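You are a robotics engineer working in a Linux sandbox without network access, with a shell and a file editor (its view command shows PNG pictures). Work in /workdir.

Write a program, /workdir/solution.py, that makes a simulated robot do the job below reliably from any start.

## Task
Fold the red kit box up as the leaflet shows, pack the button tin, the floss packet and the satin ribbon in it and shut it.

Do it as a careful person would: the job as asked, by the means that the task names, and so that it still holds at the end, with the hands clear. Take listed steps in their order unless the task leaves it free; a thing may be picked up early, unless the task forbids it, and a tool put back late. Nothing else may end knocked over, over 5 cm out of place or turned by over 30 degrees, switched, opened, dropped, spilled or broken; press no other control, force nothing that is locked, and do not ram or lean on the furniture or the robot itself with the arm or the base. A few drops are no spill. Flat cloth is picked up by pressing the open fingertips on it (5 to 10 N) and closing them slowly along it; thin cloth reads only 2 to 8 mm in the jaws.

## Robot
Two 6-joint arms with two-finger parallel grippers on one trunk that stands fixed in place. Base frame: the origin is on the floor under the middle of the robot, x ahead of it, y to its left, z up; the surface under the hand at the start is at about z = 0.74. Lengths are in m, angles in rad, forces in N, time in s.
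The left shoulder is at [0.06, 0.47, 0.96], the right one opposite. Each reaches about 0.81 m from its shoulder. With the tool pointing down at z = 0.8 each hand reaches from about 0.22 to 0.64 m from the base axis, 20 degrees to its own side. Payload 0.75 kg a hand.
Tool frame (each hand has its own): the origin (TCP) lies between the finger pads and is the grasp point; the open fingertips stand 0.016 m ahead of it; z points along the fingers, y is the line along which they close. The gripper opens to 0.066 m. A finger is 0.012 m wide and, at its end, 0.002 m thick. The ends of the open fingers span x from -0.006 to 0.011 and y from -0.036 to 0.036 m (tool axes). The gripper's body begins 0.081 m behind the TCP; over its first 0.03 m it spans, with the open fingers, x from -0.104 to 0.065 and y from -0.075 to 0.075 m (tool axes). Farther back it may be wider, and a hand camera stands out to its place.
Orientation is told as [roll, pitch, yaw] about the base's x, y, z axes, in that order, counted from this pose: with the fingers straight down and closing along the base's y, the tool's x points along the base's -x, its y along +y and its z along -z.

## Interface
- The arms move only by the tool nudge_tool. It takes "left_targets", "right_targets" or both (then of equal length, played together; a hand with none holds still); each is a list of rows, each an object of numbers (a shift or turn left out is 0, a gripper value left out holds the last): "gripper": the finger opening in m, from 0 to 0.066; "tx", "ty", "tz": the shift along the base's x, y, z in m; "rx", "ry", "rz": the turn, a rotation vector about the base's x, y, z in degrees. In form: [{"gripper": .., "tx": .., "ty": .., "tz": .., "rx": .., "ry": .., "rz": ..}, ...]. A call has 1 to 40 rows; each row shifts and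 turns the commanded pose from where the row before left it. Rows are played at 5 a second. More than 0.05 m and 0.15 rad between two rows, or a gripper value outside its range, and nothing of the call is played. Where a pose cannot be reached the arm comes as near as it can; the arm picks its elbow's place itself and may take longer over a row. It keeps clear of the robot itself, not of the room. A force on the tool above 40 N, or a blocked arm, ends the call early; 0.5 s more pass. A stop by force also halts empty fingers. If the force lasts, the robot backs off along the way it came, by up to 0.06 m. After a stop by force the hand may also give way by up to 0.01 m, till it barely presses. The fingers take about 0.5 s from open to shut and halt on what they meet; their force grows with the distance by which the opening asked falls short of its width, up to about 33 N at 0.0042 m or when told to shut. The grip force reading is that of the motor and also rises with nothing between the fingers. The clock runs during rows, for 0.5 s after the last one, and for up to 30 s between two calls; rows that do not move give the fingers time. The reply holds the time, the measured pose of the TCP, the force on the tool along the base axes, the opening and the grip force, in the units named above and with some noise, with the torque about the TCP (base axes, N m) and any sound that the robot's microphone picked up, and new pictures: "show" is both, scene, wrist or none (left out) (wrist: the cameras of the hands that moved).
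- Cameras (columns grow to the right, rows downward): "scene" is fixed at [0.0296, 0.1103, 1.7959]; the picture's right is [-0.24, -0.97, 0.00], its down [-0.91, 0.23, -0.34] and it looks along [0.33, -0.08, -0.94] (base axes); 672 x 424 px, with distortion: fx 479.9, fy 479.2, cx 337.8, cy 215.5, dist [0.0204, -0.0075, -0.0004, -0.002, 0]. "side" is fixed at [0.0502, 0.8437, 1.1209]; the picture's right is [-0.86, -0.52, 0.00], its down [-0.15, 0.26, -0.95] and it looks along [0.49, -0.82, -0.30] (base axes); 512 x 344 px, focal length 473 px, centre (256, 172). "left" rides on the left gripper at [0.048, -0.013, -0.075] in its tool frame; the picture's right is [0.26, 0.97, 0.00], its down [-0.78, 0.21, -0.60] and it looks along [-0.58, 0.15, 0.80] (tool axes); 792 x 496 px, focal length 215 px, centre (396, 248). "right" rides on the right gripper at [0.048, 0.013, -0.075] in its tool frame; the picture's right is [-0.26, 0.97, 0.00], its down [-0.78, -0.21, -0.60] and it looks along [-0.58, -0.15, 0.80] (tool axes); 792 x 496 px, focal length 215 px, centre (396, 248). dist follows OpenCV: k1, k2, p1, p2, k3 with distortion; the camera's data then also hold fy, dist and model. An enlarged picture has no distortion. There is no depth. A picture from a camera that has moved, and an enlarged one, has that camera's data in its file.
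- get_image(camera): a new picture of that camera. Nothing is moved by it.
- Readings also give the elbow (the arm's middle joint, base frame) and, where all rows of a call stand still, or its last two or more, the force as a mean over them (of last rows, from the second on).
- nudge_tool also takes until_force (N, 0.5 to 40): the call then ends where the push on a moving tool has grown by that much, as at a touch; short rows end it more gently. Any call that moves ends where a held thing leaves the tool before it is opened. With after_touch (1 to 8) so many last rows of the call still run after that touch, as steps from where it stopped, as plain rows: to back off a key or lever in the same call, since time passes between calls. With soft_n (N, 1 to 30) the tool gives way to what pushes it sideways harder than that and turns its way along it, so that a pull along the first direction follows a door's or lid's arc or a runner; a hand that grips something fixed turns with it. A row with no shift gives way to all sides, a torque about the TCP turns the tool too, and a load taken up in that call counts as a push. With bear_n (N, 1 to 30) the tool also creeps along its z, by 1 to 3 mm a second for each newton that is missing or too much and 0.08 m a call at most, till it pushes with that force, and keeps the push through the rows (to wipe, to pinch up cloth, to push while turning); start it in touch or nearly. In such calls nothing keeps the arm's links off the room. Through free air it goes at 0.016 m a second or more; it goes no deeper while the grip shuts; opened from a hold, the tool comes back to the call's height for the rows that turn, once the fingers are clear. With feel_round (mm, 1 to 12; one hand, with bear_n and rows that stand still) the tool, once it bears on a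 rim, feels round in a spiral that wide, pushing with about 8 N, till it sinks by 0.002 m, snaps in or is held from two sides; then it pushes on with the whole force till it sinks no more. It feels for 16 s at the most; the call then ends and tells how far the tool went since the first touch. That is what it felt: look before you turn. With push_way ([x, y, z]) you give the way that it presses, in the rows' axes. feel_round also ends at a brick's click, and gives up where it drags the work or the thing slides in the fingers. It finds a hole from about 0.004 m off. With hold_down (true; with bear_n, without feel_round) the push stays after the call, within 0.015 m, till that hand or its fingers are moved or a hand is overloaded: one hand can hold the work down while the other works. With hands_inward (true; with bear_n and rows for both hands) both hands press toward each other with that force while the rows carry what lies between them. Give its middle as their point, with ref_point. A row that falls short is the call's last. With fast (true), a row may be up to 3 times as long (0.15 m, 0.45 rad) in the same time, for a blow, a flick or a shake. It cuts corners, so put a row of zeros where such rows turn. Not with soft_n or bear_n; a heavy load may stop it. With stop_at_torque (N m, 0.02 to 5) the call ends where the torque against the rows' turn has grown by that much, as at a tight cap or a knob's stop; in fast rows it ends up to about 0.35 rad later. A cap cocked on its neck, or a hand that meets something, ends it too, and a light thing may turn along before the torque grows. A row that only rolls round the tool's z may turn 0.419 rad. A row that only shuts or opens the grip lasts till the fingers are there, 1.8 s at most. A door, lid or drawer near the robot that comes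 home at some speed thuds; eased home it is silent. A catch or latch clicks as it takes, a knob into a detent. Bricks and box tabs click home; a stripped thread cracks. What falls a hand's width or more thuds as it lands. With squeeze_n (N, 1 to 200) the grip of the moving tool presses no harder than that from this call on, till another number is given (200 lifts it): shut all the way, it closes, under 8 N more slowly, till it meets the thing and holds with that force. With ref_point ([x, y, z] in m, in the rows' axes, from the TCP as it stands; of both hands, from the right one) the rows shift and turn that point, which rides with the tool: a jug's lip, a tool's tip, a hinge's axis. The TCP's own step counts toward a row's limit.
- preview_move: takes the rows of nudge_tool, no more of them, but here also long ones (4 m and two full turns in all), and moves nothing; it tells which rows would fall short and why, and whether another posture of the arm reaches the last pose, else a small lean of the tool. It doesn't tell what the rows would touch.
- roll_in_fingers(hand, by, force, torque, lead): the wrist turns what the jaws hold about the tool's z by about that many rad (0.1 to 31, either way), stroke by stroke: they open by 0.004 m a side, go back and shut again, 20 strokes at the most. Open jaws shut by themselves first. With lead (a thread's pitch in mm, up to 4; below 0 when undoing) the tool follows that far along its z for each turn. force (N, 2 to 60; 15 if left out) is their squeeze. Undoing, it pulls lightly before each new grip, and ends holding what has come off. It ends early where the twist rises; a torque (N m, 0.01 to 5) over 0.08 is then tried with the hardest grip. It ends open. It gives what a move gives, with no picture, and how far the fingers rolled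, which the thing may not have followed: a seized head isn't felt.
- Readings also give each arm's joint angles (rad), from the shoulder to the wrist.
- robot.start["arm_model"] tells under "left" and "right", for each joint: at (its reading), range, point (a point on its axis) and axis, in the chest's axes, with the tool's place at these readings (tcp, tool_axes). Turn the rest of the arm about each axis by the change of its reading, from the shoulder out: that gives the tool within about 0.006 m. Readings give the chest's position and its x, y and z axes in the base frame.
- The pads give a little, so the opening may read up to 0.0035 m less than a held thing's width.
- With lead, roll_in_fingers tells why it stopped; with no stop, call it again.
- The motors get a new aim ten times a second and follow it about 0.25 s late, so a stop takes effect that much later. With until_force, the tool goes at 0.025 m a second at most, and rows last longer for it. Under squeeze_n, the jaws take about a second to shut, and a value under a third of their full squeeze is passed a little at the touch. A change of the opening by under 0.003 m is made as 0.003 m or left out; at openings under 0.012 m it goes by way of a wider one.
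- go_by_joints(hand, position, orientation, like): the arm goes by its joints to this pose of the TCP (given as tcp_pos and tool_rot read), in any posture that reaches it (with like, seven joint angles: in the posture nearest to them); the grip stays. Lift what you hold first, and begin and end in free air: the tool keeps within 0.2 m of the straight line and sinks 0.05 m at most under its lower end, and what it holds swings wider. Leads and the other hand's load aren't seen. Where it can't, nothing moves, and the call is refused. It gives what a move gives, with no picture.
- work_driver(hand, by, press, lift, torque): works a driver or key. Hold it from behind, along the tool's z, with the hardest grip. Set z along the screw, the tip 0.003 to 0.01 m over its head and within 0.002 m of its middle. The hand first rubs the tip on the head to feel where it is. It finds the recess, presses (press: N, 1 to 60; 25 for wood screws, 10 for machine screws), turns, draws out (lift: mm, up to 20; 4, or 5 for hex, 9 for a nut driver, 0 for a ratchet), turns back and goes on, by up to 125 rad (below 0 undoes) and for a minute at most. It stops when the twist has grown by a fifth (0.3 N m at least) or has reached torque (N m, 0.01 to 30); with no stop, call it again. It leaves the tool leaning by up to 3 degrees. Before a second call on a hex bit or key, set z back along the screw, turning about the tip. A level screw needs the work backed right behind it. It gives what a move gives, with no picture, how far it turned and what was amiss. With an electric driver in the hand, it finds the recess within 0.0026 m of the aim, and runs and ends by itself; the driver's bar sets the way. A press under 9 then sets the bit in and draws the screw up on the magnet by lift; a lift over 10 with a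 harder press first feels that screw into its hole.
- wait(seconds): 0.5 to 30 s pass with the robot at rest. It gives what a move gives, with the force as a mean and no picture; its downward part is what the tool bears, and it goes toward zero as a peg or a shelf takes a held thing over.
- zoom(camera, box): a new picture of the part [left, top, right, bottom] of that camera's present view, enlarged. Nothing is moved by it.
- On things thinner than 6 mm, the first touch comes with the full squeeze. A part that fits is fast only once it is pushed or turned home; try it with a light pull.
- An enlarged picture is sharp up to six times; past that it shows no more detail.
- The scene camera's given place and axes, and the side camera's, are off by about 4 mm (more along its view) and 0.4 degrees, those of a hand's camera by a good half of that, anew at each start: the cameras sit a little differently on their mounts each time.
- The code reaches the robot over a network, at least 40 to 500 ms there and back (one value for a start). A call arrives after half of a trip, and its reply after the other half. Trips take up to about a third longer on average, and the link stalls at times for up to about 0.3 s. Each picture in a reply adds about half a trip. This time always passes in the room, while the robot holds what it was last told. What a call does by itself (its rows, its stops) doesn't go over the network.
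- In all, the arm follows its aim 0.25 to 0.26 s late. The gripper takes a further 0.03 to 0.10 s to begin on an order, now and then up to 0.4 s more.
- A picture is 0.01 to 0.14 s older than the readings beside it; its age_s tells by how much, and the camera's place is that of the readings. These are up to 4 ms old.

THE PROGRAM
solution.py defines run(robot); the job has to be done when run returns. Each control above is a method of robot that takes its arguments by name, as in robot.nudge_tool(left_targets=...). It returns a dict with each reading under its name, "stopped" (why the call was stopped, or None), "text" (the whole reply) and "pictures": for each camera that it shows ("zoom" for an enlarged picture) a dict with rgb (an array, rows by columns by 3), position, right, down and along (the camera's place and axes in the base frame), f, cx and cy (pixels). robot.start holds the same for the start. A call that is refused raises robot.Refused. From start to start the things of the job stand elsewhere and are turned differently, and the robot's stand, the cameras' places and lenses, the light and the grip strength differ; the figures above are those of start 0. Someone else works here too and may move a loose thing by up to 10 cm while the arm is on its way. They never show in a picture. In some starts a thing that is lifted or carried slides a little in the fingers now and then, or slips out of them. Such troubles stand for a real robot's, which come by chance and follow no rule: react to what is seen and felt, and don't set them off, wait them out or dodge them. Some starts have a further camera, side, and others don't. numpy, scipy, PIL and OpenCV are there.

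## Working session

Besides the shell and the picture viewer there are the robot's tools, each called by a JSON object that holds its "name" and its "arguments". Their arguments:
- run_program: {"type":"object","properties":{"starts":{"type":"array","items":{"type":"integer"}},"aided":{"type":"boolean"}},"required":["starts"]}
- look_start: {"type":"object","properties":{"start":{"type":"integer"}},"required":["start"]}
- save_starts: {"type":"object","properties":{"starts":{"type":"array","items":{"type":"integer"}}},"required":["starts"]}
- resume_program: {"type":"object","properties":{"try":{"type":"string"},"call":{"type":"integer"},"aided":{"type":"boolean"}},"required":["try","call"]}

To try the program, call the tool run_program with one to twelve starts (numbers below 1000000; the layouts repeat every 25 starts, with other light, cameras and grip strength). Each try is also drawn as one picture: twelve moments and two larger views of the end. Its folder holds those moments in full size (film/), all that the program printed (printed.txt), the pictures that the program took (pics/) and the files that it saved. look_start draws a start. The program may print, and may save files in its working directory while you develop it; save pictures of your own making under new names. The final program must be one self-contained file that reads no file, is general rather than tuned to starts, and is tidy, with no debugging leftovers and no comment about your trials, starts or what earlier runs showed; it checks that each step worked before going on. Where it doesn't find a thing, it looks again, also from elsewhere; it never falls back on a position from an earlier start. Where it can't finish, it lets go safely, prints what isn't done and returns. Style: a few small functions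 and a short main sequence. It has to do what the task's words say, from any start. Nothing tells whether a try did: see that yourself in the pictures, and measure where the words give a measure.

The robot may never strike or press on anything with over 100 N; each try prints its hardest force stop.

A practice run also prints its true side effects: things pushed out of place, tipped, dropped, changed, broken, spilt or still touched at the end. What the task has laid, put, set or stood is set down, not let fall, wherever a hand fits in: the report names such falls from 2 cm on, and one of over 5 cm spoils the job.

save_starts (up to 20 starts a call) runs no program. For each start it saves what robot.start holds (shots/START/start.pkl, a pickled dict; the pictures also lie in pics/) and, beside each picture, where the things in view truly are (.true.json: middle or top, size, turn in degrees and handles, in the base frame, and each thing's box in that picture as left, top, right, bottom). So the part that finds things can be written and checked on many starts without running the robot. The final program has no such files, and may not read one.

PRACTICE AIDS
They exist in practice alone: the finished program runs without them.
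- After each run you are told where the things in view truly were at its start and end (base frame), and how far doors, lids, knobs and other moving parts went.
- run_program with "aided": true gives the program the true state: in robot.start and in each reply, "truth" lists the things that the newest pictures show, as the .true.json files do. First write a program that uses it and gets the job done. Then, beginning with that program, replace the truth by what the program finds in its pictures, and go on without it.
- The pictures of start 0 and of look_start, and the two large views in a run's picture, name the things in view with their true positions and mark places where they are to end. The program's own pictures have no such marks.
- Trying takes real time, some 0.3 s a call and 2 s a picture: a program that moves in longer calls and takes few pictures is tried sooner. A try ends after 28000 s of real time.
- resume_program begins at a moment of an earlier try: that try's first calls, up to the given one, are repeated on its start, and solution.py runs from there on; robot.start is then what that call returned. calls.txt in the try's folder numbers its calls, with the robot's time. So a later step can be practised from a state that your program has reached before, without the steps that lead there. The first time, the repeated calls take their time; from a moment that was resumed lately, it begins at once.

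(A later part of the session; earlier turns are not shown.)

```bash
cd /workdir; sed -n 1,420p solution.py
```

```text
"""Fold the red kit box, pack the tin, the floss and the ribbon, and shut it.

Lengths are in mm and angles in degrees, except joint angles (rad).
"""
from contextlib import contextmanager, suppress
from functools import partial
from itertools import combinations, product

import cv2
import numpy as np
from scipy.optimize import least_squares
from scipy.spatial.transform import Rotation

TABLE = 740.0
X, Y, Z = np.eye(3)
inv, norm = np.linalg.inv, np.linalg.norm


class Trouble(Exception):
    """A step did not work."""


class Slip(Trouble):
    """The robot has halted because something left the fingers."""


# ---------------------------------------------------------------- geometry

def unit(v):
    return np.asarray(v, float) / norm(v)


def pose(p=(0, 0, 0), R=np.eye(3)):
    T = np.eye(4)
    T[:3, :3], T[:3, 3] = R, p
    return T


def carry(T, points):
    return np.asarray(points) @ T[:3, :3].T + T[:3, 3]


def twist(x):
    """Pose from a shift and a rotation vector in degrees."""
    return pose(x[:3], cv2.Rodrigues(np.radians(np.asarray(x[3:6], float)))[0])


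def turn(axis, angle, about=(0, 0, 0)):
    T = twist([0, 0, 0, *(angle * unit(axis))])
    return pose(about - T[:3, :3] @ about, T[:3, :3])


def rotation_between(A, B):
    return np.degrees(Rotation.from_matrix(B[:3, :3] @ A[:3, :3].T).as_rotvec())


def blend(A, B, share):
    R = twist([0, 0, 0, *(share * rotation_between(A, B))])[:3, :3] @ A[:3, :3]
    return pose(A[:3, 3] + share * (B[:3, 3] - A[:3, 3]), R)


def way_between(A, B):
    steps = 1 + int(max(norm(B[:3, 3] - A[:3, 3]) / 6, norm(rotation_between(A, B)) / 3))
    return [blend(A, B, (k + 1) / steps) for k in range(steps)]


def raised(T, by):
    return pose(by * Z) @ T


# -------------------------------------------------------------------- arms

UPPER_ARM, ELBOW_BEND, FOREARM, HAND = np.hypot(300, 60), np.arctan2(60, 300), 300.0, 200.0
JOINT_LOW = np.array([-3.0, -1.7, 0.3, -2.8, 0.25, -2.95])
JOINT_HIGH = np.array([3.0, 1.19, 3.0, 2.8, 2.1, 2.95])
JOINT_LAG = np.array([6, 11, 7.5, 3, 2.5, 5]) * 1e-3
JOINT_DROOP = np.array([0, 21, 0, 0, 0, 0]) * 1e-3
JOINT_STIFFNESS = np.array([85, 240, 240, 60, 125, 40]) * 1e3
OPEN, SHUT = 66.0, 0.0
ROW_TIME, STILL = 0.2, {"tx": 0.0}


def about_y(a):
    return np.array([[np.cos(a), 0, np.sin(a)], [0, 1, 0], [-np.sin(a), 0, np.cos(a)]])


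def about_z(a):
    return np.array([[np.cos(a), -np.sin(a), 0], [np.sin(a), np.cos(a), 0], [0, 0, 1]])


def tool_axes(back, bulge):
    """Tool axes with the wrist toward `back` and the gripper's bulky side toward `bulge`."""
    z = -unit(back)
    y = unit(np.cross(bulge, z))
    return np.array([np.cross(y, z), y, z]).T


def fingertip(R, opening, finger=None, toward=(), depth=0):
    """Offset from the TCP to the fingertips' middle, or to the tip of the finger on the side `finger`.

    For each direction in `toward`, it is moved out to the surface of the fingers' last `depth` mm.
    """
    sides = (1, -1) if finger is None else (np.sign(R[:, 1] @ finger),)
    corners = np.array([R @ [x, side * (opening / 2 + y), 16 - d] for d in (0, depth) for side in sides
                        for x in (-3.5 - 0.4 * d, 7.5 + 0.25 * d) for y in (-0.35 + 0.1 * d, 1.15 + 0.45 * d)])
    middle = corners[:len(corners) // 2].mean(axis=0)
    return middle + sum((way * max((corners - middle) @ way) for way in toward), np.zeros(3))


class Arm:
    """One arm: its kinematics, its calibration and the moves that it makes."""

    def __init__(self, robot, name):
        self.robot, self.name = robot, name
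        self.side = 1 if name == "left" else -1
        self.shoulder = np.array([60.0, 470.0 * self.side, 960.0])
        self.zero, self.mount = np.zeros(6), np.eye(4)
        self.other, self.taken_at, self.clicks = None, None, 0
        self.start_from(robot.start)

    def start_from(self, reply):
        """Plan on from the readings of an arm at rest, which hangs a little below its command."""
        self.take_readings(reply)
        self.planned, self.drag, self.load = self.joints, np.sign(JOINT_DROOP), np.zeros(3)
        self.aim = self.forward(self.joints - JOINT_DROOP)
        self.sent = self.planned, self.aim, self.drag, self.load

    def take_readings(self, reply):
        a, s = reply[self.name + "_joint angles"], self.side
        self.joints = np.array([-s * a[0], a[1], a[3], -s * a[4], a[5], -s * a[6]])
        self.opening = 1000 * reply[self.name + "_gripper_width"]

    def forward(self, q):
        forearm = about_z(q[0]) @ about_y(q[1] + q[2])
        R = forearm @ about_z(q[3]) @ about_y(q[4]) @ about_z(q[5])
        elbow = self.shoulder + about_z(q[0]) @ about_y(q[1] + ELBOW_BEND)[:, 2] * UPPER_ARM
        return pose(elbow + forearm[:, 2] * FOREARM + R[:, 2] * HAND, R)

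    def inverse(self, T):
        """The joint readings that put the tool at T, or None if it is out of reach."""
        w = T[:3, 3] - T[:3, 2] * HAND - self.shoulder
        d = norm(w)
        if not 100 < d < UPPER_ARM + FOREARM:
            return None
        lift = np.arccos((UPPER_ARM ** 2 + d ** 2 - FOREARM ** 2) / (2 * UPPER_ARM * d))
        elbow = np.arccos((UPPER_ARM ** 2 + FOREARM ** 2 - d ** 2) / (2 * UPPER_ARM * FOREARM))
        q = [np.arctan2(w[1], w[0]), np.arccos(w[2] / d) - lift - ELBOW_BEND, np.pi - elbow + ELBOW_BEND]
        M = (about_z(q[0]) @ about_y(q[1] + q[2])).T @ T[:3, :3]
        q += [np.arctan2(M[1, 2], M[0, 2]), np.arccos(np.clip(M[2, 2], -1, 1)), np.arctan2(M[2, 1], -M[2, 0])]
        q = np.array(q) - self.zero
        return q if np.all((JOINT_LOW < q) & (q < JOINT_HIGH)) else None

    def reaches(self, *poses):
        return all(self.inverse(T) is not None for T in poses)

    def solve(self, T):
        q = self.inverse(T)
        if q is None:
            raise Trouble(f"the {self.name} hand can't reach {T[:3, 3].round()}")
        return q

    @property
    def goal(self):
        return self.forward(self.planned + self.zero)

    @property
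    def tool(self):
        return self.forward(self.joints + self.zero)

    def command(self, q):
        """The joint command that, with sag, friction and the load, brings the joints to q."""
        T = self.forward(q)
        out = T[:2, 2] @ [np.cos(q[0]), np.sin(q[0])]
        upper, fore = np.sin(q[1] + ELBOW_BEND), np.sin(q[1] + q[2])
        sag = [0, 5.2 * upper + 24.5 * fore + 6.1 * out, 2.9 * fore + 1.3 * out, 0, 4.8 * out, 0]
        levers = np.array([carry(self.forward(q + dq) - T, 16 * Z) for dq in 1e-4 * np.eye(6)]) / 1e-4
        return q - 1e-3 * np.array(sag) + JOINT_LAG * self.drag + levers @ self.load / JOINT_STIFFNESS

    def line(self, start, *poses):
        """Joint path along straight lines from `start` through the poses."""
        return [self.solve(T) for A, B in zip((start, *poses), poses) for T in way_between(A, B)]

    def toward(self, T):
        """Joint path along as much of the straight line to T as is in reach."""
        return [self.planned, *map(self.solve, filter(self.reaches, way_between(self.goal, T)))]

    def rows(self, path, speeds, seconds=0.0):
        """Rows that follow a joint path with a gentle start and end."""
        path = np.array([self.planned, *path])
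        tools = [self.forward(q) for q in path]
        shift = norm(np.diff([T[:3, 3] for T in tools], axis=0), axis=1) / speeds
        swing = np.array([norm(rotation_between(A, B)) for A, B in zip(tools, tools[1:])]) / 30
        spin = abs(np.diff(path, axis=0)).max(axis=1) / 0.7
        clock = np.r_[0, np.cumsum(np.max([shift, swing, spin], axis=0) + 1e-9)]
        count = int(np.ceil(max(clock[-1], seconds) / ROW_TIME)) + 2
        k = np.arange(count)
        pace = np.cumsum(np.minimum(1, np.minimum((k + 1) / 2, (count - k) / 4)))
        times = pace / pace[-1] * clock[-1]
        return sum((self.step(np.array([np.interp(t, clock, joint) for joint in path.T])) for t in times), [])

    def step(self, q):
        """The rows that aim the joints at q."""
        self.drag = np.clip(self.drag + (q - self.planned) / 0.005, -1, 1)
        T = self.forward(self.command(q))
        step = np.r_[(T[:3, 3] - self.aim[:3, 3]) / 1000, rotation_between(self.aim, T)]
        parts = 1 + int(max(norm(step[:3]) / 0.049, norm(step[3:]) / 8.5))
        self.planned, self.aim = q, T
        return [dict(zip(("tx", "ty", "tz", "rx", "ry", "rz"), (step / parts).tolist()))] * parts

    def bear(self, load):
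        """The rows that make the fingertips push with this force from now on."""
        rows = []
        for self.load in np.linspace(self.load, load, 4)[1:]:
            rows += self.step(self.planned)
        return rows

    def move(self, *poses, speed=50, seconds=0.0):
        """The rows for straight lines through the poses."""
        return self.rows(self.line(self.goal, *poses), speed, seconds)

    def send(self, rows, **options):
        play({self: rows}, **options)

    def go(self, *poses, speed=50):
        self.send(self.move(*poses, speed=speed))

    def above(self, T, height):
        """T raised to a height over the table, and drawn toward the shoulder if the reach asks for it."""
        rise, home = max(0, TABLE + height - T[2, 3]), unit((self.shoulder - T[:3, 3]) * [1, 1, 0])
        options = [pose(rise * (Z + share * home)) @ T for share in (0, 0.15, 0.3, 0.6, 1)]
        return next(filter(self.reaches, options), options[0])

    def fly(self, T, opening=None, height=90):
        """Up, over through free air, and down to T."""
        above = self.above(T, height)
        up = self.toward(self.above(self.goal, height))
        over = list(np.linspace(up[-1], self.solve(above), 30)[1:])
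        down = self.line(above, T)
        rows = self.rows(up + over + down, np.repeat([120, 200, 120], [len(up), len(over), len(down)]))
        if opening is not None:
            clear = min(len(rows) - 1, 2 + len(up) // 4)
            rows[clear] = dict(rows[clear], gripper=opening / 1000)
        self.send(rows)
        self.take_up_slack(0.3)

    def forget_unsent(self):
        """Go back to the last command that the robot got, after a move couldn't be planned to its end."""
        self.planned, self.aim, self.drag, self.load = self.sent

    def take_up_slack(self, share):
        """In free air: put this share of the joints' error down to a drift of the command."""
        self.aim = self.forward(self.command(self.planned) + share * (self.joints - self.planned))

    def grip(self, opening, squeeze=200):
        """Set the fingers, and return the opening that they came to."""
        self.send([{"gripper": opening / 1000}, STILL], squeeze_n=squeeze)
        return self.opening


def play(plans, **options):
    """Play each arm's rows, all at the same time. A stop halts both arms, also the one that had no rows."""
    count, first = max(map(len, plans.values())), next(iter(plans))
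    for k in range(0, count, 40):
        targets = {arm.name + "_targets": (rows + [STILL] * count)[k:min(count, k + 40)] for arm, rows in plans.items()}
        reply = first.robot.nudge_tool(**targets, **options)
        first.clicks += str(reply.get("heard")).count("click")
        stop = reply["stopped"] or next((text for key, text in reply.items() if "out of reach" in key), None)
        if stop:
            for arm in (first, first.other) if reply["stopped"] else plans:
                arm.start_from(reply)
            raise Slip(stop) if "left the tool" in stop else Trouble(stop)
        for arm in plans:
            arm.take_readings(reply)
            arm.sent = arm.planned, arm.aim, arm.drag, arm.load

# ----------------------------------------------------------------- the box
# Box axes: x toward the far side, y toward the front wall, z up, origin in the
# middle of the base. With the lid on the left, that frame is a mirror image.

CARD = 1.6
ENDS = {"far": 1, "near": -1}


def mirrored(outline):
    return [(-x, y) for x, y in reversed(outline)]


def both_halves(outline):
    return outline + mirrored(outline)


def box_panels():
    """name: (parent, direction away from the crease, place of the crease, flat outline)"""
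    panels = {
        "base": (None, Y, 0, both_halves([(81, -84.6), (81, 84.6)])),
        "front": ("base", Y, 84.6, both_halves([(81.7, 84.6), (81.7, 136.6)])),
        "rim": ("front", Y, 136.6, both_halves([(78.5, 136.6), (78.5, 141.5)])),
        "inner": ("rim", Y, 141.5, both_halves([(78.5, 141.5), (75.4, 191.5), (62.4, 191.5),
                                                (59.8, 193.6), (29, 193.6), (26.5, 191.5)])),
        "back": ("base", -Y, 84.6, both_halves([(80.8, -136.4), (80.8, -84.6)])),
        "lid": ("back", -Y, 136.4, both_halves([(77.6, -298.5), (77.6, -136.4)])),
        "flap": ("lid", -Y, 298.5, both_halves([(61.3, -343.3), (73.5, -298.5)])),
    }
    side = [(81, -82.2), (133, -82.2), (133, 82.2), (81, 82.2)]
    front_ear = [(131.3, 82.2), (131.3, 122.5), (121, 141.8), (83.4, 141.8), (83.4, 82.2)]
    back_ear = [(83.5, -82.2), (83.5, -138.9), (121.4, -138.9), (131.3, -119.5), (131.3, -82.2)]
    wing = [(77.6, -294.3), (122.3, -276.3), (122.3, -190.7), (113.3, -173.2), (104, -158.9),
            (95, -149.2), (85.5, -143), (77.6, -141.5)]
    for end, out, shape in (("far", X, list), ("near", -X, mirrored)):
        panels[end + " side"] = ("base", out, 81, shape(side))
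        panels[end + " front ear"] = (end + " side", Y, 82.2, shape(front_ear))
        panels[end + " back ear"] = (end + " side", -Y, 82.2, shape(back_ear))
        panels[end + " wing"] = ("lid", out, 77.6, shape(wing))
    return panels


PANELS = box_panels()
SLOT = [(26.3, 78), (26.3, 82), (63.3, 82), (63.3, 78)]
SLOTS = [SLOT, mirrored(SLOT)]


class Box:
    """Where the box lies, and how far each crease is folded; the inner wall's angle includes the rim's."""

    def __init__(self, frame, angles=None):
        self.frame = frame
        self.angles = dict(angles or dict.fromkeys(PANELS, 0.0))

    @property
    def yaw(self):
        return np.degrees(np.arctan2(self.frame[1, 0], self.frame[0, 0]))

    def folded(self, angles):
        return Box(self.frame, {**self.angles, **angles})

    def panel(self, name):
        """The transform from the flat blank to where this panel is now."""
        parent, out, crease, _ = PANELS[name]
        if parent is None:
            return self.frame
        angle = self.angles[name] - (self.angles["rim"] if name == "inner" else 0)
        return self.panel(parent) @ turn(np.cross(out, Z), angle, out * crease)

    def spot(self, name, along, out, above=0.0):
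        """A place on a panel: along its crease, out from it, and above its inner face's plane."""
        _, direction, crease, _ = PANELS[name]
        sideways = abs(np.cross(direction, Z))
        return carry(self.panel(name), sideways * along + direction * (crease + out) + Z * above)

    def way(self, direction, name="base"):
        return self.panel(name)[:3, :3] @ direction

    def slope(self, name):
        """How steeply a panel rises from its crease."""
        return np.degrees(np.arcsin(self.way(PANELS[name][1], name)[2]))

    @property
    def top(self):
        """The height of the highest corner over the table."""
        return max(carry(self.panel(name), np.pad(panel[3], ((0, 0), (0, 1))))[:, 2].max()
                   for name, panel in PANELS.items()) - TABLE

    def axes(self, lean, bulge):
        """Tool axes with the wrist leaning by so many degrees toward the box's x and y."""
        return tool_axes(self.way([*np.tan(np.radians(lean)), 1]), self.way(bulge))


def lying_at(x, y, yaw, hand_side):
    """Frame of a box whose front wall faces the left (+1) or the right (-1) arm."""
    return pose((x, y, TABLE + CARD / 2), about_z(np.radians(yaw)) @ np.diag([1, hand_side, 1]))


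# ------------------------------------------------------------------ vision

class View:
    """A picture with its camera."""

    def __init__(self, picture):
        self.rgb = picture["rgb"]
        U, _, V = np.linalg.svd(np.array([picture["right"], picture["down"], picture["along"]]).T)
        self.camera = pose(1000 * np.array(picture["position"]), U @ V)
        self.focal = np.array([picture["f"], picture.get("fy", picture["f"])])
        self.centre = np.array([picture["cx"], picture["cy"]]) - 0.5
        self.dist = picture.get("dist", [0] * 5)
        self.log = np.log(cv2.GaussianBlur(self.rgb.astype("f"), (0, 0), 0.7) + 6)
        self.redness = self.log @ np.float32([1, -1.5, 0.5])
        dark = (self.log[..., 0] < np.log(120)) & (self.log[..., 0] - self.log[..., 2] < 0.55)
        item = self.log[..., 1:].max(axis=-1) - self.log[..., 0] > 0.3
        self.votes = np.where(dark | item, 0, np.where(self.redness > 0.45, 1, -1)).astype("f")

    def project(self, points, camera=None):
        p = carry(inv(self.camera if camera is None else camera), points)
        x, y = np.moveaxis(p[..., :2] / np.maximum(p[..., 2:], 1), -1, 0)
        k1, k2, p1, p2, k3 = self.dist
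        r = np.minimum(x * x + y * y, 2)
        s = 1 + r * (k1 + r * (k2 + r * k3))
        bent = [x * s + 2 * p1 * x * y + p2 * (r + 2 * x * x), y * s + p1 * (r + 2 * y * y) + 2 * p2 * x * y]
        return np.stack(bent, -1) * self.focal + self.centre

    def through(self, pixels):
        """Points on the lines of sight of these pixels."""
        rays = np.insert((pixels - self.centre) / self.focal, 2, 1, axis=-1)
        return carry(self.camera, 100 * rays)

    def shows(self, pixels):
        return np.all((pixels > 1) & (pixels < np.array(self.rgb.shape[1::-1]) - 2), axis=-1)


def sample(image, pixels):
    return cv2.remap(image, pixels.astype("f"), None, cv2.INTER_LINEAR, borderMode=cv2.BORDER_REPLICATE)


def outline_samples(spacing=3.0):
    """Points along all panels' edges: the panel's number, the point, the outward normal."""
    found = []
    for number, (name, (_, _, _, outline)) in enumerate(PANELS.items()):
        for corners, sign in [(outline, 1)] + [(slot[::-1], -1) for slot in SLOTS if name == "base"]:
            corners = np.c_[corners, np.zeros(len(corners))]
            for a, b in zip(corners, np.roll(corners, -1, 0)):
                count = int(norm(b - a) / spacing)
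```

```bash
cd /workdir; sed -n 420,900p solution.py
```

```text
                count = int(norm(b - a) / spacing)
                normal = sign * np.cross(unit(b - a), Z)
                found += [(number, a + (b - a) * (k + 0.5) / count, normal) for k in range(count)]
    return [np.array(column) for column in zip(*found)]


def blank_map():
    """The flat blank at two pixels a millimetre: each panel's number, and -1 beside it."""
    chart = np.full((1600, 1600), -1, np.int16)
    shapes = [(panel[3], number) for number, panel in enumerate(PANELS.values())] + [(s, -1) for s in SLOTS]
    for corners, number in shapes:
        cv2.fillPoly(chart, [np.int32(np.round(2 * np.array(corners) + 800))], number)
    return chart


EDGE_PANEL, EDGE_POINT, EDGE_NORMAL = outline_samples()
BLANK = blank_map()


def first_hit(frames, eye, points):
    """The panel that each ray from the eye through a point meets first (-1: none), and how far off."""
    panel, depth = np.full(len(points), -1), np.full(len(points), np.inf)
    for number, frame in enumerate(inv(frames)):
        start, ray = carry(frame, eye), (points - eye) @ frame[:3, :3].T
        t = -start[2] / (ray[:, 2] + 1e-9)
        column, row = np.clip(2 * (start + t[:, None] * ray)[:, :2] + 800.5, 0, 1599).astype(int).T
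        hit = (BLANK[row, column] == number) & (t > 0) & (t < depth)
        panel[hit], depth[hit] = number, t[hit]
    return panel, depth


def panel_frames(box):
    return np.array([box.panel(name) for name in PANELS])


def placed(frames, points, which=slice(None)):
    T = frames[EDGE_PANEL[which]]
    return np.einsum("nij,nj->ni", T[:, :3, :3], points) + T[:, :3, 3]


def visible_edges(view, camera, box):
    """The edge samples that should show: indices, flat points, pixels, normals, card behind them."""
    frames, eye = panel_frames(box), camera[:3, 3]
    middle, faces = placed(frames, EDGE_POINT), frames[EDGE_PANEL, :3, 2]
    facing = np.sum(faces * (eye - middle), axis=1) / norm(eye - middle, axis=1)
    flat = EDGE_POINT + np.sign(facing)[:, None] * Z * CARD / 2
    pixels = view.project(placed(frames, flat), camera)
    along = view.project(placed(frames, flat + np.cross(Z, EDGE_NORMAL)), camera) - pixels
    outward = view.project(placed(frames, flat + EDGE_NORMAL), camera) - pixels
    normals = along[:, ::-1] * [1, -1] / (norm(along, axis=1)[:, None] + 1e-9)
    normals *= np.sign(np.sum(normals * outward, axis=1))[:, None]
    hidden = first_hit(frames, eye, placed(frames, EDGE_POINT - EDGE_NORMAL))[1] < 0.99
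    behind = first_hit(frames, eye, placed(frames, EDGE_POINT + 3 * EDGE_NORMAL))[0]
    alike = (behind >= 0) & (abs(np.sum(faces * frames[behind, :3, 2], axis=1)) > 0.9)
    ahead = carry(inv(camera), middle)[:, 2] > 20
    which = np.flatnonzero(ahead & view.shows(pixels) & ~hidden & ~alike)
    return which, flat[which], pixels[which], normals[which], behind[which] >= 0


def edge_offsets(view, pixels, normals, on_card, reach):
    """How far along each normal the picture has the card's edge; NaN where it has none."""
    steps = np.arange(-reach - 2, reach + 2.1, 0.5)
    line = pixels[:, None] + steps[None, :, None] * normals[:, None]
    red, light = sample(view.redness, line), sample(view.log[..., 0], line)
    votes = sample(view.votes, line) * view.shows(line)
    inner, outer = votes[:, :-8], votes[:, 8:]
    reddening, dimming = red[:, 3:-5] - red[:, 5:-3], light[:, 3:-5] - light[:, 5:-3]
    border = (inner > 0.5) & (outer < -0.5) & (red[:, :-8] - red[:, 8:] > 0.3)
    fold = (np.maximum(inner, outer) > 0.5) & (np.minimum(abs(inner), abs(outer)) > 0.3)
    slope = np.where(on_card[:, None], fold * (np.hypot(reddening, dimming) - 0.03), border * reddening)
    steps, index = steps[4:-4], np.arange(len(pixels))
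    best = np.argmax(slope * np.exp(-0.5 * (steps / reach) ** 2), axis=1)
    around = np.arange(-2, 3)
    weight = np.maximum(slope[index[:, None], np.clip(best[:, None] + around, 0, len(steps) - 1)], 0) ** 2
    offsets = steps[best] + 0.5 * weight @ around / (weight.sum(axis=1) + 1e-9)
    return np.where(slope[index, best] > 0.03, offsets, np.nan)


def fit_edges(view, model, sigma, reaches=(40, 28, 18, 12, 8, 5, 3, 3)):
    """Fit model(x) -> (camera, box) to the picture. Returns x and its covariance."""
    sigma = np.array(sigma, float)
    x, covariance = 0 * sigma, np.diag(sigma ** 2)
    for reach in reaches:
        which, flat, pixels, normals, on_card = visible_edges(view, *model(x))
        if len(which) < 10:
            break
        offsets = edge_offsets(view, pixels, normals, on_card, reach)
        ok = ~np.isnan(offsets)
        slopes = []
        for nudge in 0.01 * np.eye(len(x)):
            camera, box = model(x + nudge)
            moved = view.project(placed(panel_frames(box), flat[ok], which[ok]), camera) - pixels[ok]
            slopes.append(np.sum(moved * normals[ok], axis=1) / 0.01)
        J, step, scale = np.array(slopes).T, 0 * x, max(0.8, reach / 5)
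        for _ in range(8):
            error = offsets[ok] - J @ step
            weight = np.where(on_card[ok], 0.1, 0.25) / (scale ** 2 + error ** 2)
            covariance = inv(J.T @ (weight[:, None] * J) + np.diag(sigma ** -2))
            step = covariance @ (J.T @ (weight * offsets[ok]) - x / sigma ** 2)
        x = x + step
    return x, covariance


PIVOT = pose(90 * Z)


def fit_camera(view, box):
    """Move the view's camera to where the box's outline shows it. Returns the covariance about the pivot."""
    pivot = view.camera @ PIVOT

    def model(x):
        return pivot @ twist(x) @ inv(PIVOT), box

    x, covariance = fit_edges(view, model, [15, 15, 15, 4, 4, 4])
    view.camera = model(x)[0]
    return covariance


def shifted(box, x):
    """The box moved on the table by x, y and a turn."""
    return Box(pose([x[0], x[1], 0]) @ turn(Z, x[2], box.frame[:3, 3]) @ box.frame, box.angles)


def agreement(view, box):
    """The share of the box's outline, where no hand hides it, that the picture confirms."""
    _, _, pixels, normals, on_card = visible_edges(view, view.camera, box)
    if not len(pixels):
        return 0
    beside = sample(view.votes, np.array([pixels - 4 * normals, pixels + 4 * normals]))
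    plain = ~on_card & np.all(abs(beside) > 0.5, axis=0)
    return np.sum(plain & ~np.isnan(edge_offsets(view, pixels, normals, on_card, 3))) / max(20, plain.sum())


def likeness(view, box):
    """How well the picture shows the box in this shape: by its red area and by its edges."""
    _, _, pixels, normals, on_card = visible_edges(view, view.camera, box)
    if not len(pixels):
        return 0
    grid = np.mgrid[:view.rgb.shape[1]:6, :view.rgb.shape[0]:6].reshape(2, -1).T
    columns, rows = grid[first_hit(panel_frames(box), view.camera[:3, 3], view.through(grid))[0] >= 0].T
    found = ~np.isnan(edge_offsets(view, pixels, normals, on_card, 2))
    return 3 * view.votes[rows, columns].sum() + np.sum(found - 0.5 * abs(sample(view.votes, pixels[None])[0]))


def crease_range(name):
    low = -60 if "ear" in name.split() else 0
    return low, {"inner": 184, "front": 97, "back": 97, "lid": 97}.get(name, 116)


def scan(view, box, creases):
    """Try these creases at all angles. Two shapes can look alike, so keep the best one and its best rival."""
    trials = product(*(range(*crease_range(name), 4 * len(creases)) for name in creases))
    ranked = sorted(trials, key=lambda angles: -likeness(view, box.folded(dict(zip(creases, angles)))))
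    rivals = [angles for angles in ranked if norm(np.subtract(angles, ranked[0])) > 14]
    return [box.folded(dict(zip(creases, angles))) for angles in ranked[:1] + rivals[:1]]


def refine(view, box, doubt, creases):
    """Fit the box's place, so far good to `doubt` mm, these creases, and those that still stand loose."""
    loose = [name for name in PANELS if ("side" in name or "ear" in name or name in ("front", "inner"))
             and box.angles["inner"] < 170 and max(box.angles[name], box.angles[PANELS[name][0]]) > 35]
    names = sorted({*creases, *loose})

    def model(x):
        return view.camera, shifted(box, x).folded({name: box.angles[name] + a for name, a in zip(names, x[3:])})

    sigma = [doubt, doubt, doubt / 3] + [8 if name in (*creases, "inner") else 3 for name in names]
    reaches = [reach for reach in (30, 20, 12, 8, 5, 3, 3) if reach <= max(8, 3 * doubt)]
    return model(fit_edges(view, model, sigma, reaches)[0])[1]


# The table as seen from above: rows run along x and columns along y.
MAP_STEP = 2.5
MAP_X, MAP_Y = np.arange(0, 900, MAP_STEP), np.arange(-750, 750, MAP_STEP)
MAP = np.stack(np.meshgrid(MAP_X, MAP_Y, indexing="ij"), -1)
ON_TABLE = (abs(MAP[..., 1]) < 660) & (MAP[..., 0] > 170)


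def level(places, height):
    return np.insert(places, 2, TABLE + height, axis=-1)


def from_above(view, image, height=0.0):
    """A picture laid on a level plane; zero where it shows nothing, or only at a grazing angle."""
    points = level(MAP, height)
    pixels, rays = view.project(points), points - view.camera[:3, 3]
    laid = sample(image, pixels)
    laid[~view.shows(pixels) | (rays @ view.camera[:3, 2] < 20) | (norm(rays, axis=-1) > -2.2 * rays[..., 2])] = 0
    return laid


def find_box(view, shapes):
    """Where on the table one of these shapes lies, or None."""
    votes = cv2.copyMakeBorder(from_above(view, view.votes), 160, 160, 160, 160, cv2.BORDER_CONSTANT)
    trials = []
    for box in shapes:
        places = MAP[:320, :320] - MAP[160, 160] + box.frame[:2, 3]
        hit = first_hit(panel_frames(box), view.camera[:3, 3], level(places, 0).reshape(-1, 3))[0]
        outline = (hit >= 0).reshape(320, 320).astype("f")
        for yaw in np.arange(-70, 71, 2.0):
            template = cv2.warpAffine(outline, cv2.getRotationMatrix2D((160, 160), yaw, 1), (320, 320))
            _, score, _, (column, row) = cv2.minMaxLoc(cv2.matchTemplate(votes, template, cv2.TM_CCORR))
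            shift = np.array([row * MAP_STEP, MAP_Y[0] + column * MAP_STEP]) - box.frame[:2, 3]
            trials.append((score / outline.sum(), shifted(box, [*shift, yaw])))
    score, box = max(trials, key=lambda trial: trial[0])
    return box if score > 0.4 else None


TIN, FLOSS, SPOOL = "button tin", "floss packet", "satin ribbon"
ITEMS = {TIN: (70, 42), FLOSS: (85, 36), SPOOL: (50, 50)}
ITEM_HEIGHT = 18


def bare_table(view):
    """Where the view shows the table's wood."""
    red, green, blue = np.moveaxis(from_above(view, view.log), -1, 0)
    return (red - blue > 0.5) & (red > green) & (from_above(view, view.votes) < 0)


def far_obstacles(view):
    """Where, far out on the table, something larger than the items stands, such as the leaflet."""
    covered = np.uint8(~bare_table(view) & (MAP[..., 0] > 580))
    return MAP[cv2.morphologyEx(covered, cv2.MORPH_OPEN, np.ones((25, 25))) > 0]


def mean_under(image, mask):
    return cv2.filter2D(image, -1, np.float32(mask / mask.sum()))


def ring_mean(image, inner=9, outer=19):
    radius = norm(MAP[:23, :23] - MAP[11, 11], axis=-1)
    return mean_under(image, (inner <= radius) & (radius <= outer))


def oblong(name, yaw, margin):
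    places = (MAP[:51, :51] - MAP[25, 25]) @ about_z(np.radians(yaw))[:2, :2]
    return np.clip(0.5 + np.min(np.array(ITEMS[name]) / 2 + margin - abs(places), axis=-1) / MAP_STEP, 0, 1)


def find_oblong(view, name, height, colour):
    """Find an item by its colour and size. Glare and the fingers count neither for nor against."""
    warm = (view.log[..., 0] - view.log[..., 2] > 0.45) & (view.log[..., 0] > np.log(70))
    top, bottom = (cv2.morphologyEx(from_above(view, np.float32(np.where(colour, 1, -1 * warm)), h),
                                    cv2.MORPH_CLOSE, np.ones((5, 5))) for h in (height, height - ITEM_HEIGHT))
    votes = np.minimum(top, bottom)
    coloured, yaws = np.maximum(votes, 0), np.arange(0, 180, 6)
    scores = np.array([mean_under(votes, oblong(name, yaw, 0))
                       - mean_under(coloured, oblong(name, yaw, 14) - oblong(name, yaw, 6)) for yaw in yaws])
    scores *= ON_TABLE
    if scores.max() < 0.35:
        return None
    turns, rows, columns = good = np.nonzero(scores > scores.max() - 0.05)
    weights = scores[good] - scores.max() + 0.05
    yaw = np.angle(weights @ np.exp(2j * np.radians(yaws[turns])), deg=True) / 2
    return np.r_[weights @ MAP[rows, columns] / weights.sum(), yaw]


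def find_spool(view, height, expected):
    """The ribbon's spool has a yellow label with a white middle and a white rim."""
    red, green, blue = np.moveaxis(from_above(view, view.log, height), -1, 0)
    pale = blue - 0.7 * green
    label, rim = ring_mean(pale), ring_mean(pale, 22.3, 24.6)
    contrast = np.minimum(ring_mean(pale, 0, 4) - label, 2 * (rim - label))
    score = contrast / (np.sqrt(abs(ring_mean(pale ** 2) - label ** 2)) + 0.03)
    score += 0.9 * (norm(MAP - expected[:2], axis=-1) < 20)
    yellow = (ring_mean(red) > np.log(60)) & (ring_mean(green - blue) > 0.15) & (ring_mean(red - green) < 0.55)
    score *= ON_TABLE & yellow
    return np.r_[MAP.reshape(-1, 2)[score.argmax()], 0] if score.max() > 2.3 else None


def find_item(view, name, expected=0 * Z, height=ITEM_HEIGHT):
    """An item's x, y and turn, or None."""
    red, green, blue = np.moveaxis(view.log, -1, 0)
    if name == TIN:
        return find_oblong(view, name, height, (blue - red > 0.25) & (blue - green > 0.18))
    if name == FLOSS:
        return find_oblong(view, name, height, (green - red > 0.25) & (green - blue > 0.25))
    return find_spool(view, height, expected)


# ------------------------------------------------- looking and calibrating

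class Job:
    """The robot's two arms and what is known of the box and the items."""

    def __init__(self, robot):
        self.robot = robot
        self.arms = left, right = [Arm(robot, "left"), Arm(robot, "right")]
        left.other, right.other = right, left
        self.box, self.items, self.obstacles = None, {}, None
        self.calibrated, self.scene_error = False, np.eye(4)

    @property
    def side(self):
        """+1 if the box's front wall faces the left arm, -1 if it faces the right one."""
        return round(np.linalg.det(self.box.frame))

    @property
    def front(self):
        return self.arms[self.side < 0]

    @property
    def rear(self):
        return self.arms[self.side > 0]

    def headroom(self, arm):
        """The height of all that stands up from the box in this hand's way; the lid is in the rear hand's alone."""
        return np.clip(self.box.top, 30, 110 if arm is self.front else 250)

    def fly(self, arm, T, opening=None):
        arm.fly(T, opening, self.headroom(arm) + 45)

    def picture(self, camera):
        return View(self.robot.get_image(camera=camera)["pictures"][camera])

    def scene(self):
        view = self.picture("scene")
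        view.camera = inv(self.scene_error) @ view.camera
        return view

    def view(self, arm):
        view = self.picture(arm.name)
        view.camera = true_camera(arm, arm.joints, view.camera, arm.zero, arm.mount)
        return view


def true_camera(arm, joints, told, zero, mount):
    return arm.forward(joints + zero) @ mount @ inv(arm.forward(joints)) @ told


def let_up(arm):
    if arm.load.any():
        arm.send(arm.bear(0 * Z) + arm.rows(arm.toward(raised(arm.goal, 20)), 50))


def park(arm):
    let_up(arm)
    arm.fly(pose((270, 470 * arm.side, TABLE + 240), tool_axes(Z - 0.2 * X, X)), OPEN, height=220)


def search(job, what, find):
    """Look for something with the scene camera, and then with each hand from several lookouts."""
    for arm in job.arms:
        park(arm)
    found = find(job.scene())
    for arm in job.arms:
        for y, facing in [(400, 1), (200, 1), (340, -1), (450, -1)]:
            if found is None:
                behind = facing * arm.side * Y
                arm.fly(pose((440, y * arm.side, TABLE + 230), tool_axes(Z + 0.5 * behind, behind)), height=230)
                found = find(job.view(arm))
                park(arm)
    if found is None:
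        raise Trouble(f"can't find {what}")
    return found


def adjust(job, shots):
    """Find the joints' zeros, the cameras' mounts and the blank's place that explain all shots."""
    box, arm_sigma = job.box, [0.01, 0.006, 0.006, 0.035, 0.035, 0.035, 2.5, 2.5, 2.5, 0.3, 0.3, 0.3]
    sigma, play_in_joints = np.r_[arm_sigma, arm_sigma, 30, 30, 5], np.diag(np.repeat([0.3, 0.1], 3) ** 2)

    def misfit(x):
        errors = []
        for arm, joints, told, from_box, covariance in shots:
            own = x[:12] if arm.side > 0 else x[12:24]
            held = true_camera(arm, joints, told, own[:6], twist(own[6:])) @ PIVOT
            error = inv(shifted(box, x[24:]).frame @ from_box @ PIVOT) @ held
            errors += [*inv(np.linalg.cholesky(covariance + play_in_joints))
                       @ np.r_[error[:3, 3], rotation_between(pose(), error)]]
        return np.r_[errors, x / sigma]

    fit = least_squares(misfit, 0 * sigma, x_scale=sigma)
    for arm, own in zip(job.arms, fit.x[:24].reshape(2, 12)):
        arm.zero, arm.mount = own[:6], twist(own[6:])
    job.box = shifted(box, fit.x[24:])
    return abs(fit.fun[:-len(sigma)]).max()


def shoot_blank(job, arm):
    """See the flat blank from several sides; yields the readings with the camera's pose as the blank shows it."""
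    flip, middle = np.array([1, arm.side, 1]), job.box.spot("back", 0, 0)[1] * Y
    for place, back, bulge in [((410, 150), (-0.2, 0.1, 1), X), ((400, 80), (-0.45, 0.3, 1), -Y),
                               ((400, 140), (0.2, -0.1, 1), -X - Y), ((420, 110), (-0.3, -0.25, 1), X - Y),
                               ((420, 70), (0.1, 0.5, 1), X + Y)]:
        poses = [pose((*place, TABLE + 120) * flip + share * middle, tool_axes(back * flip, bulge * flip))
                 for share in (0.8, 0.6, 0.4, 0.2, 0)]
        arm.fly(next(filter(arm.reaches, poses), poses[-1]), OPEN)
        view = job.picture(arm.name)
        told = view.camera
        view.camera = true_camera(arm, arm.joints, told, arm.zero, arm.mount)
        covariance = fit_camera(view, job.box)
        if agreement(view, job.box) > 0.7:
            yield arm, arm.joints, told, inv(job.box.frame) @ view.camera, covariance
    park(arm)


def agreeing_shots(job, arm, earlier):
    """One hand's shots of the blank, without those that don't fit in with the rest."""
    shots = ()
    for shot in shoot_blank(job, arm):
        shots += (shot,)
        adjust(job, earlier + shots)
    while len(shots) >= 3:
        if adjust(job, earlier + shots) < 4:
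            return shots
        shots = min(combinations(shots, len(shots) - 1), key=lambda fewer: adjust(job, earlier + fewer))
    raise Trouble("the views of the blank don't agree")


def calibrate(job):
    """Find the blank, and learn from it where the hands and the cameras truly are."""
    for arm in job.arms:
        arm.zero, arm.mount = np.zeros(6), np.eye(4)
    blanks = [Box(lying_at(430, 0, 0, side)) for side in (1, -1)]
    job.box = search(job, "the blank", lambda view: find_box(view, blanks))
    shots = ()
    for arm in job.arms:
        shots += agreeing_shots(job, arm, shots)
    job.scene_error = refine(job.scene(), job.box, 10, ()).frame @ inv(job.box.frame)
    job.obstacles = far_obstacles(job.scene())
    job.calibrated = True


def look(job, arm, *creases, doubt=3):
    """Measure the box's place and these creases with a hand's camera."""
    view = job.view(arm)

    def merit(box):
        possible = all(box.angles[name] > crease_range(name)[0] - 6 for name in creases)
        surprise = sum(abs(box.angles[name] - job.box.angles[name]) for name in creases)
        return likeness(view, box) - 0.3 * surprise + 200 * possible

    box = max((refine(view, shape, doubt, creases) for shape in scan(view, job.box, creases)), key=merit)
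    if agreement(view, box) < 0.4:
        raise Trouble("the box isn't where it should be")
    job.box = box


def end_of(job, arm):
    """Mirrors box coordinates so that y points to this arm's end of the box."""
    return np.array([1, 1 if arm is job.front else -1, 1])


def stand_by(job, arm, out):
    """Hold a hand over its end of the box, with its camera on the box."""
    end, height = end_of(job, arm), max(110, job.headroom(arm) + 50)
    let_up(arm)
    job.fly(arm, pose(carry(job.box.frame, (0, out, height) * end), job.box.axes((-5, 28) * end[:2], Y * end)), OPEN)


def survey(job, arm, *creases, doubt=3):
    on_lid = any("lid" == PANELS[name][0] or name == "back" for name in creases)
    stand_by(job, arm, 360 if on_lid and arm is job.rear else 170)
    look(job, arm, *creases, doubt=doubt)


# ----------------------------------------------------------------- folding

def slide(job, target):
    """Slide the box to a place, with a fingertip of each hand on it."""
    angles, plans = job.box.angles, {}
    on_front = 0 if angles["front"] > 20 else 40 if angles["near side"] > 20 else 105
    spots = np.array([[0, on_front, CARD / 2], [0, -200, CARD / 2]])
    tracks = np.stack([carry(blend(job.box.frame, target, share), spots * (1 + share / 100))
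                       for share in np.linspace(0, 1, 6)], axis=1)
    seconds = norm(tracks[:, -1] - tracks[:, 0], axis=1).max() / 60
    for arm, track in sorted(zip((job.front, job.rear), tracks), key=lambda hand: -norm(hand[0].load)):
        way = unit(track[-1] - track[0])
        track = track + np.outer(np.linspace(0, 8, 6), way)
        for lean in (0.35, 0.6, 0.85):
            R = tool_axes(Z + lean * (arm.side * Y - 0.3 * X), X + arm.side * Y)
            start, *poses = (pose(place - fingertip(R, SHUT, toward=[-Z]), R) for place in track)
            if arm.reaches(start, raised(start, 90), poses[-1], raised(poses[-1], 70)):
                break
        let_up(arm)
        job.fly(arm, raised(start, 15), SHUT)
        plans[arm] = (arm.move(start, seconds=0.4) + arm.bear(-8 * Z) + arm.bear(4 * way - 8 * Z)
                      + arm.move(*poses, speed=200, seconds=seconds))
    play(plans)
    play({arm: arm.bear(0 * Z) + arm.move(raised(arm.goal, 70), speed=100) for arm in plans})
```

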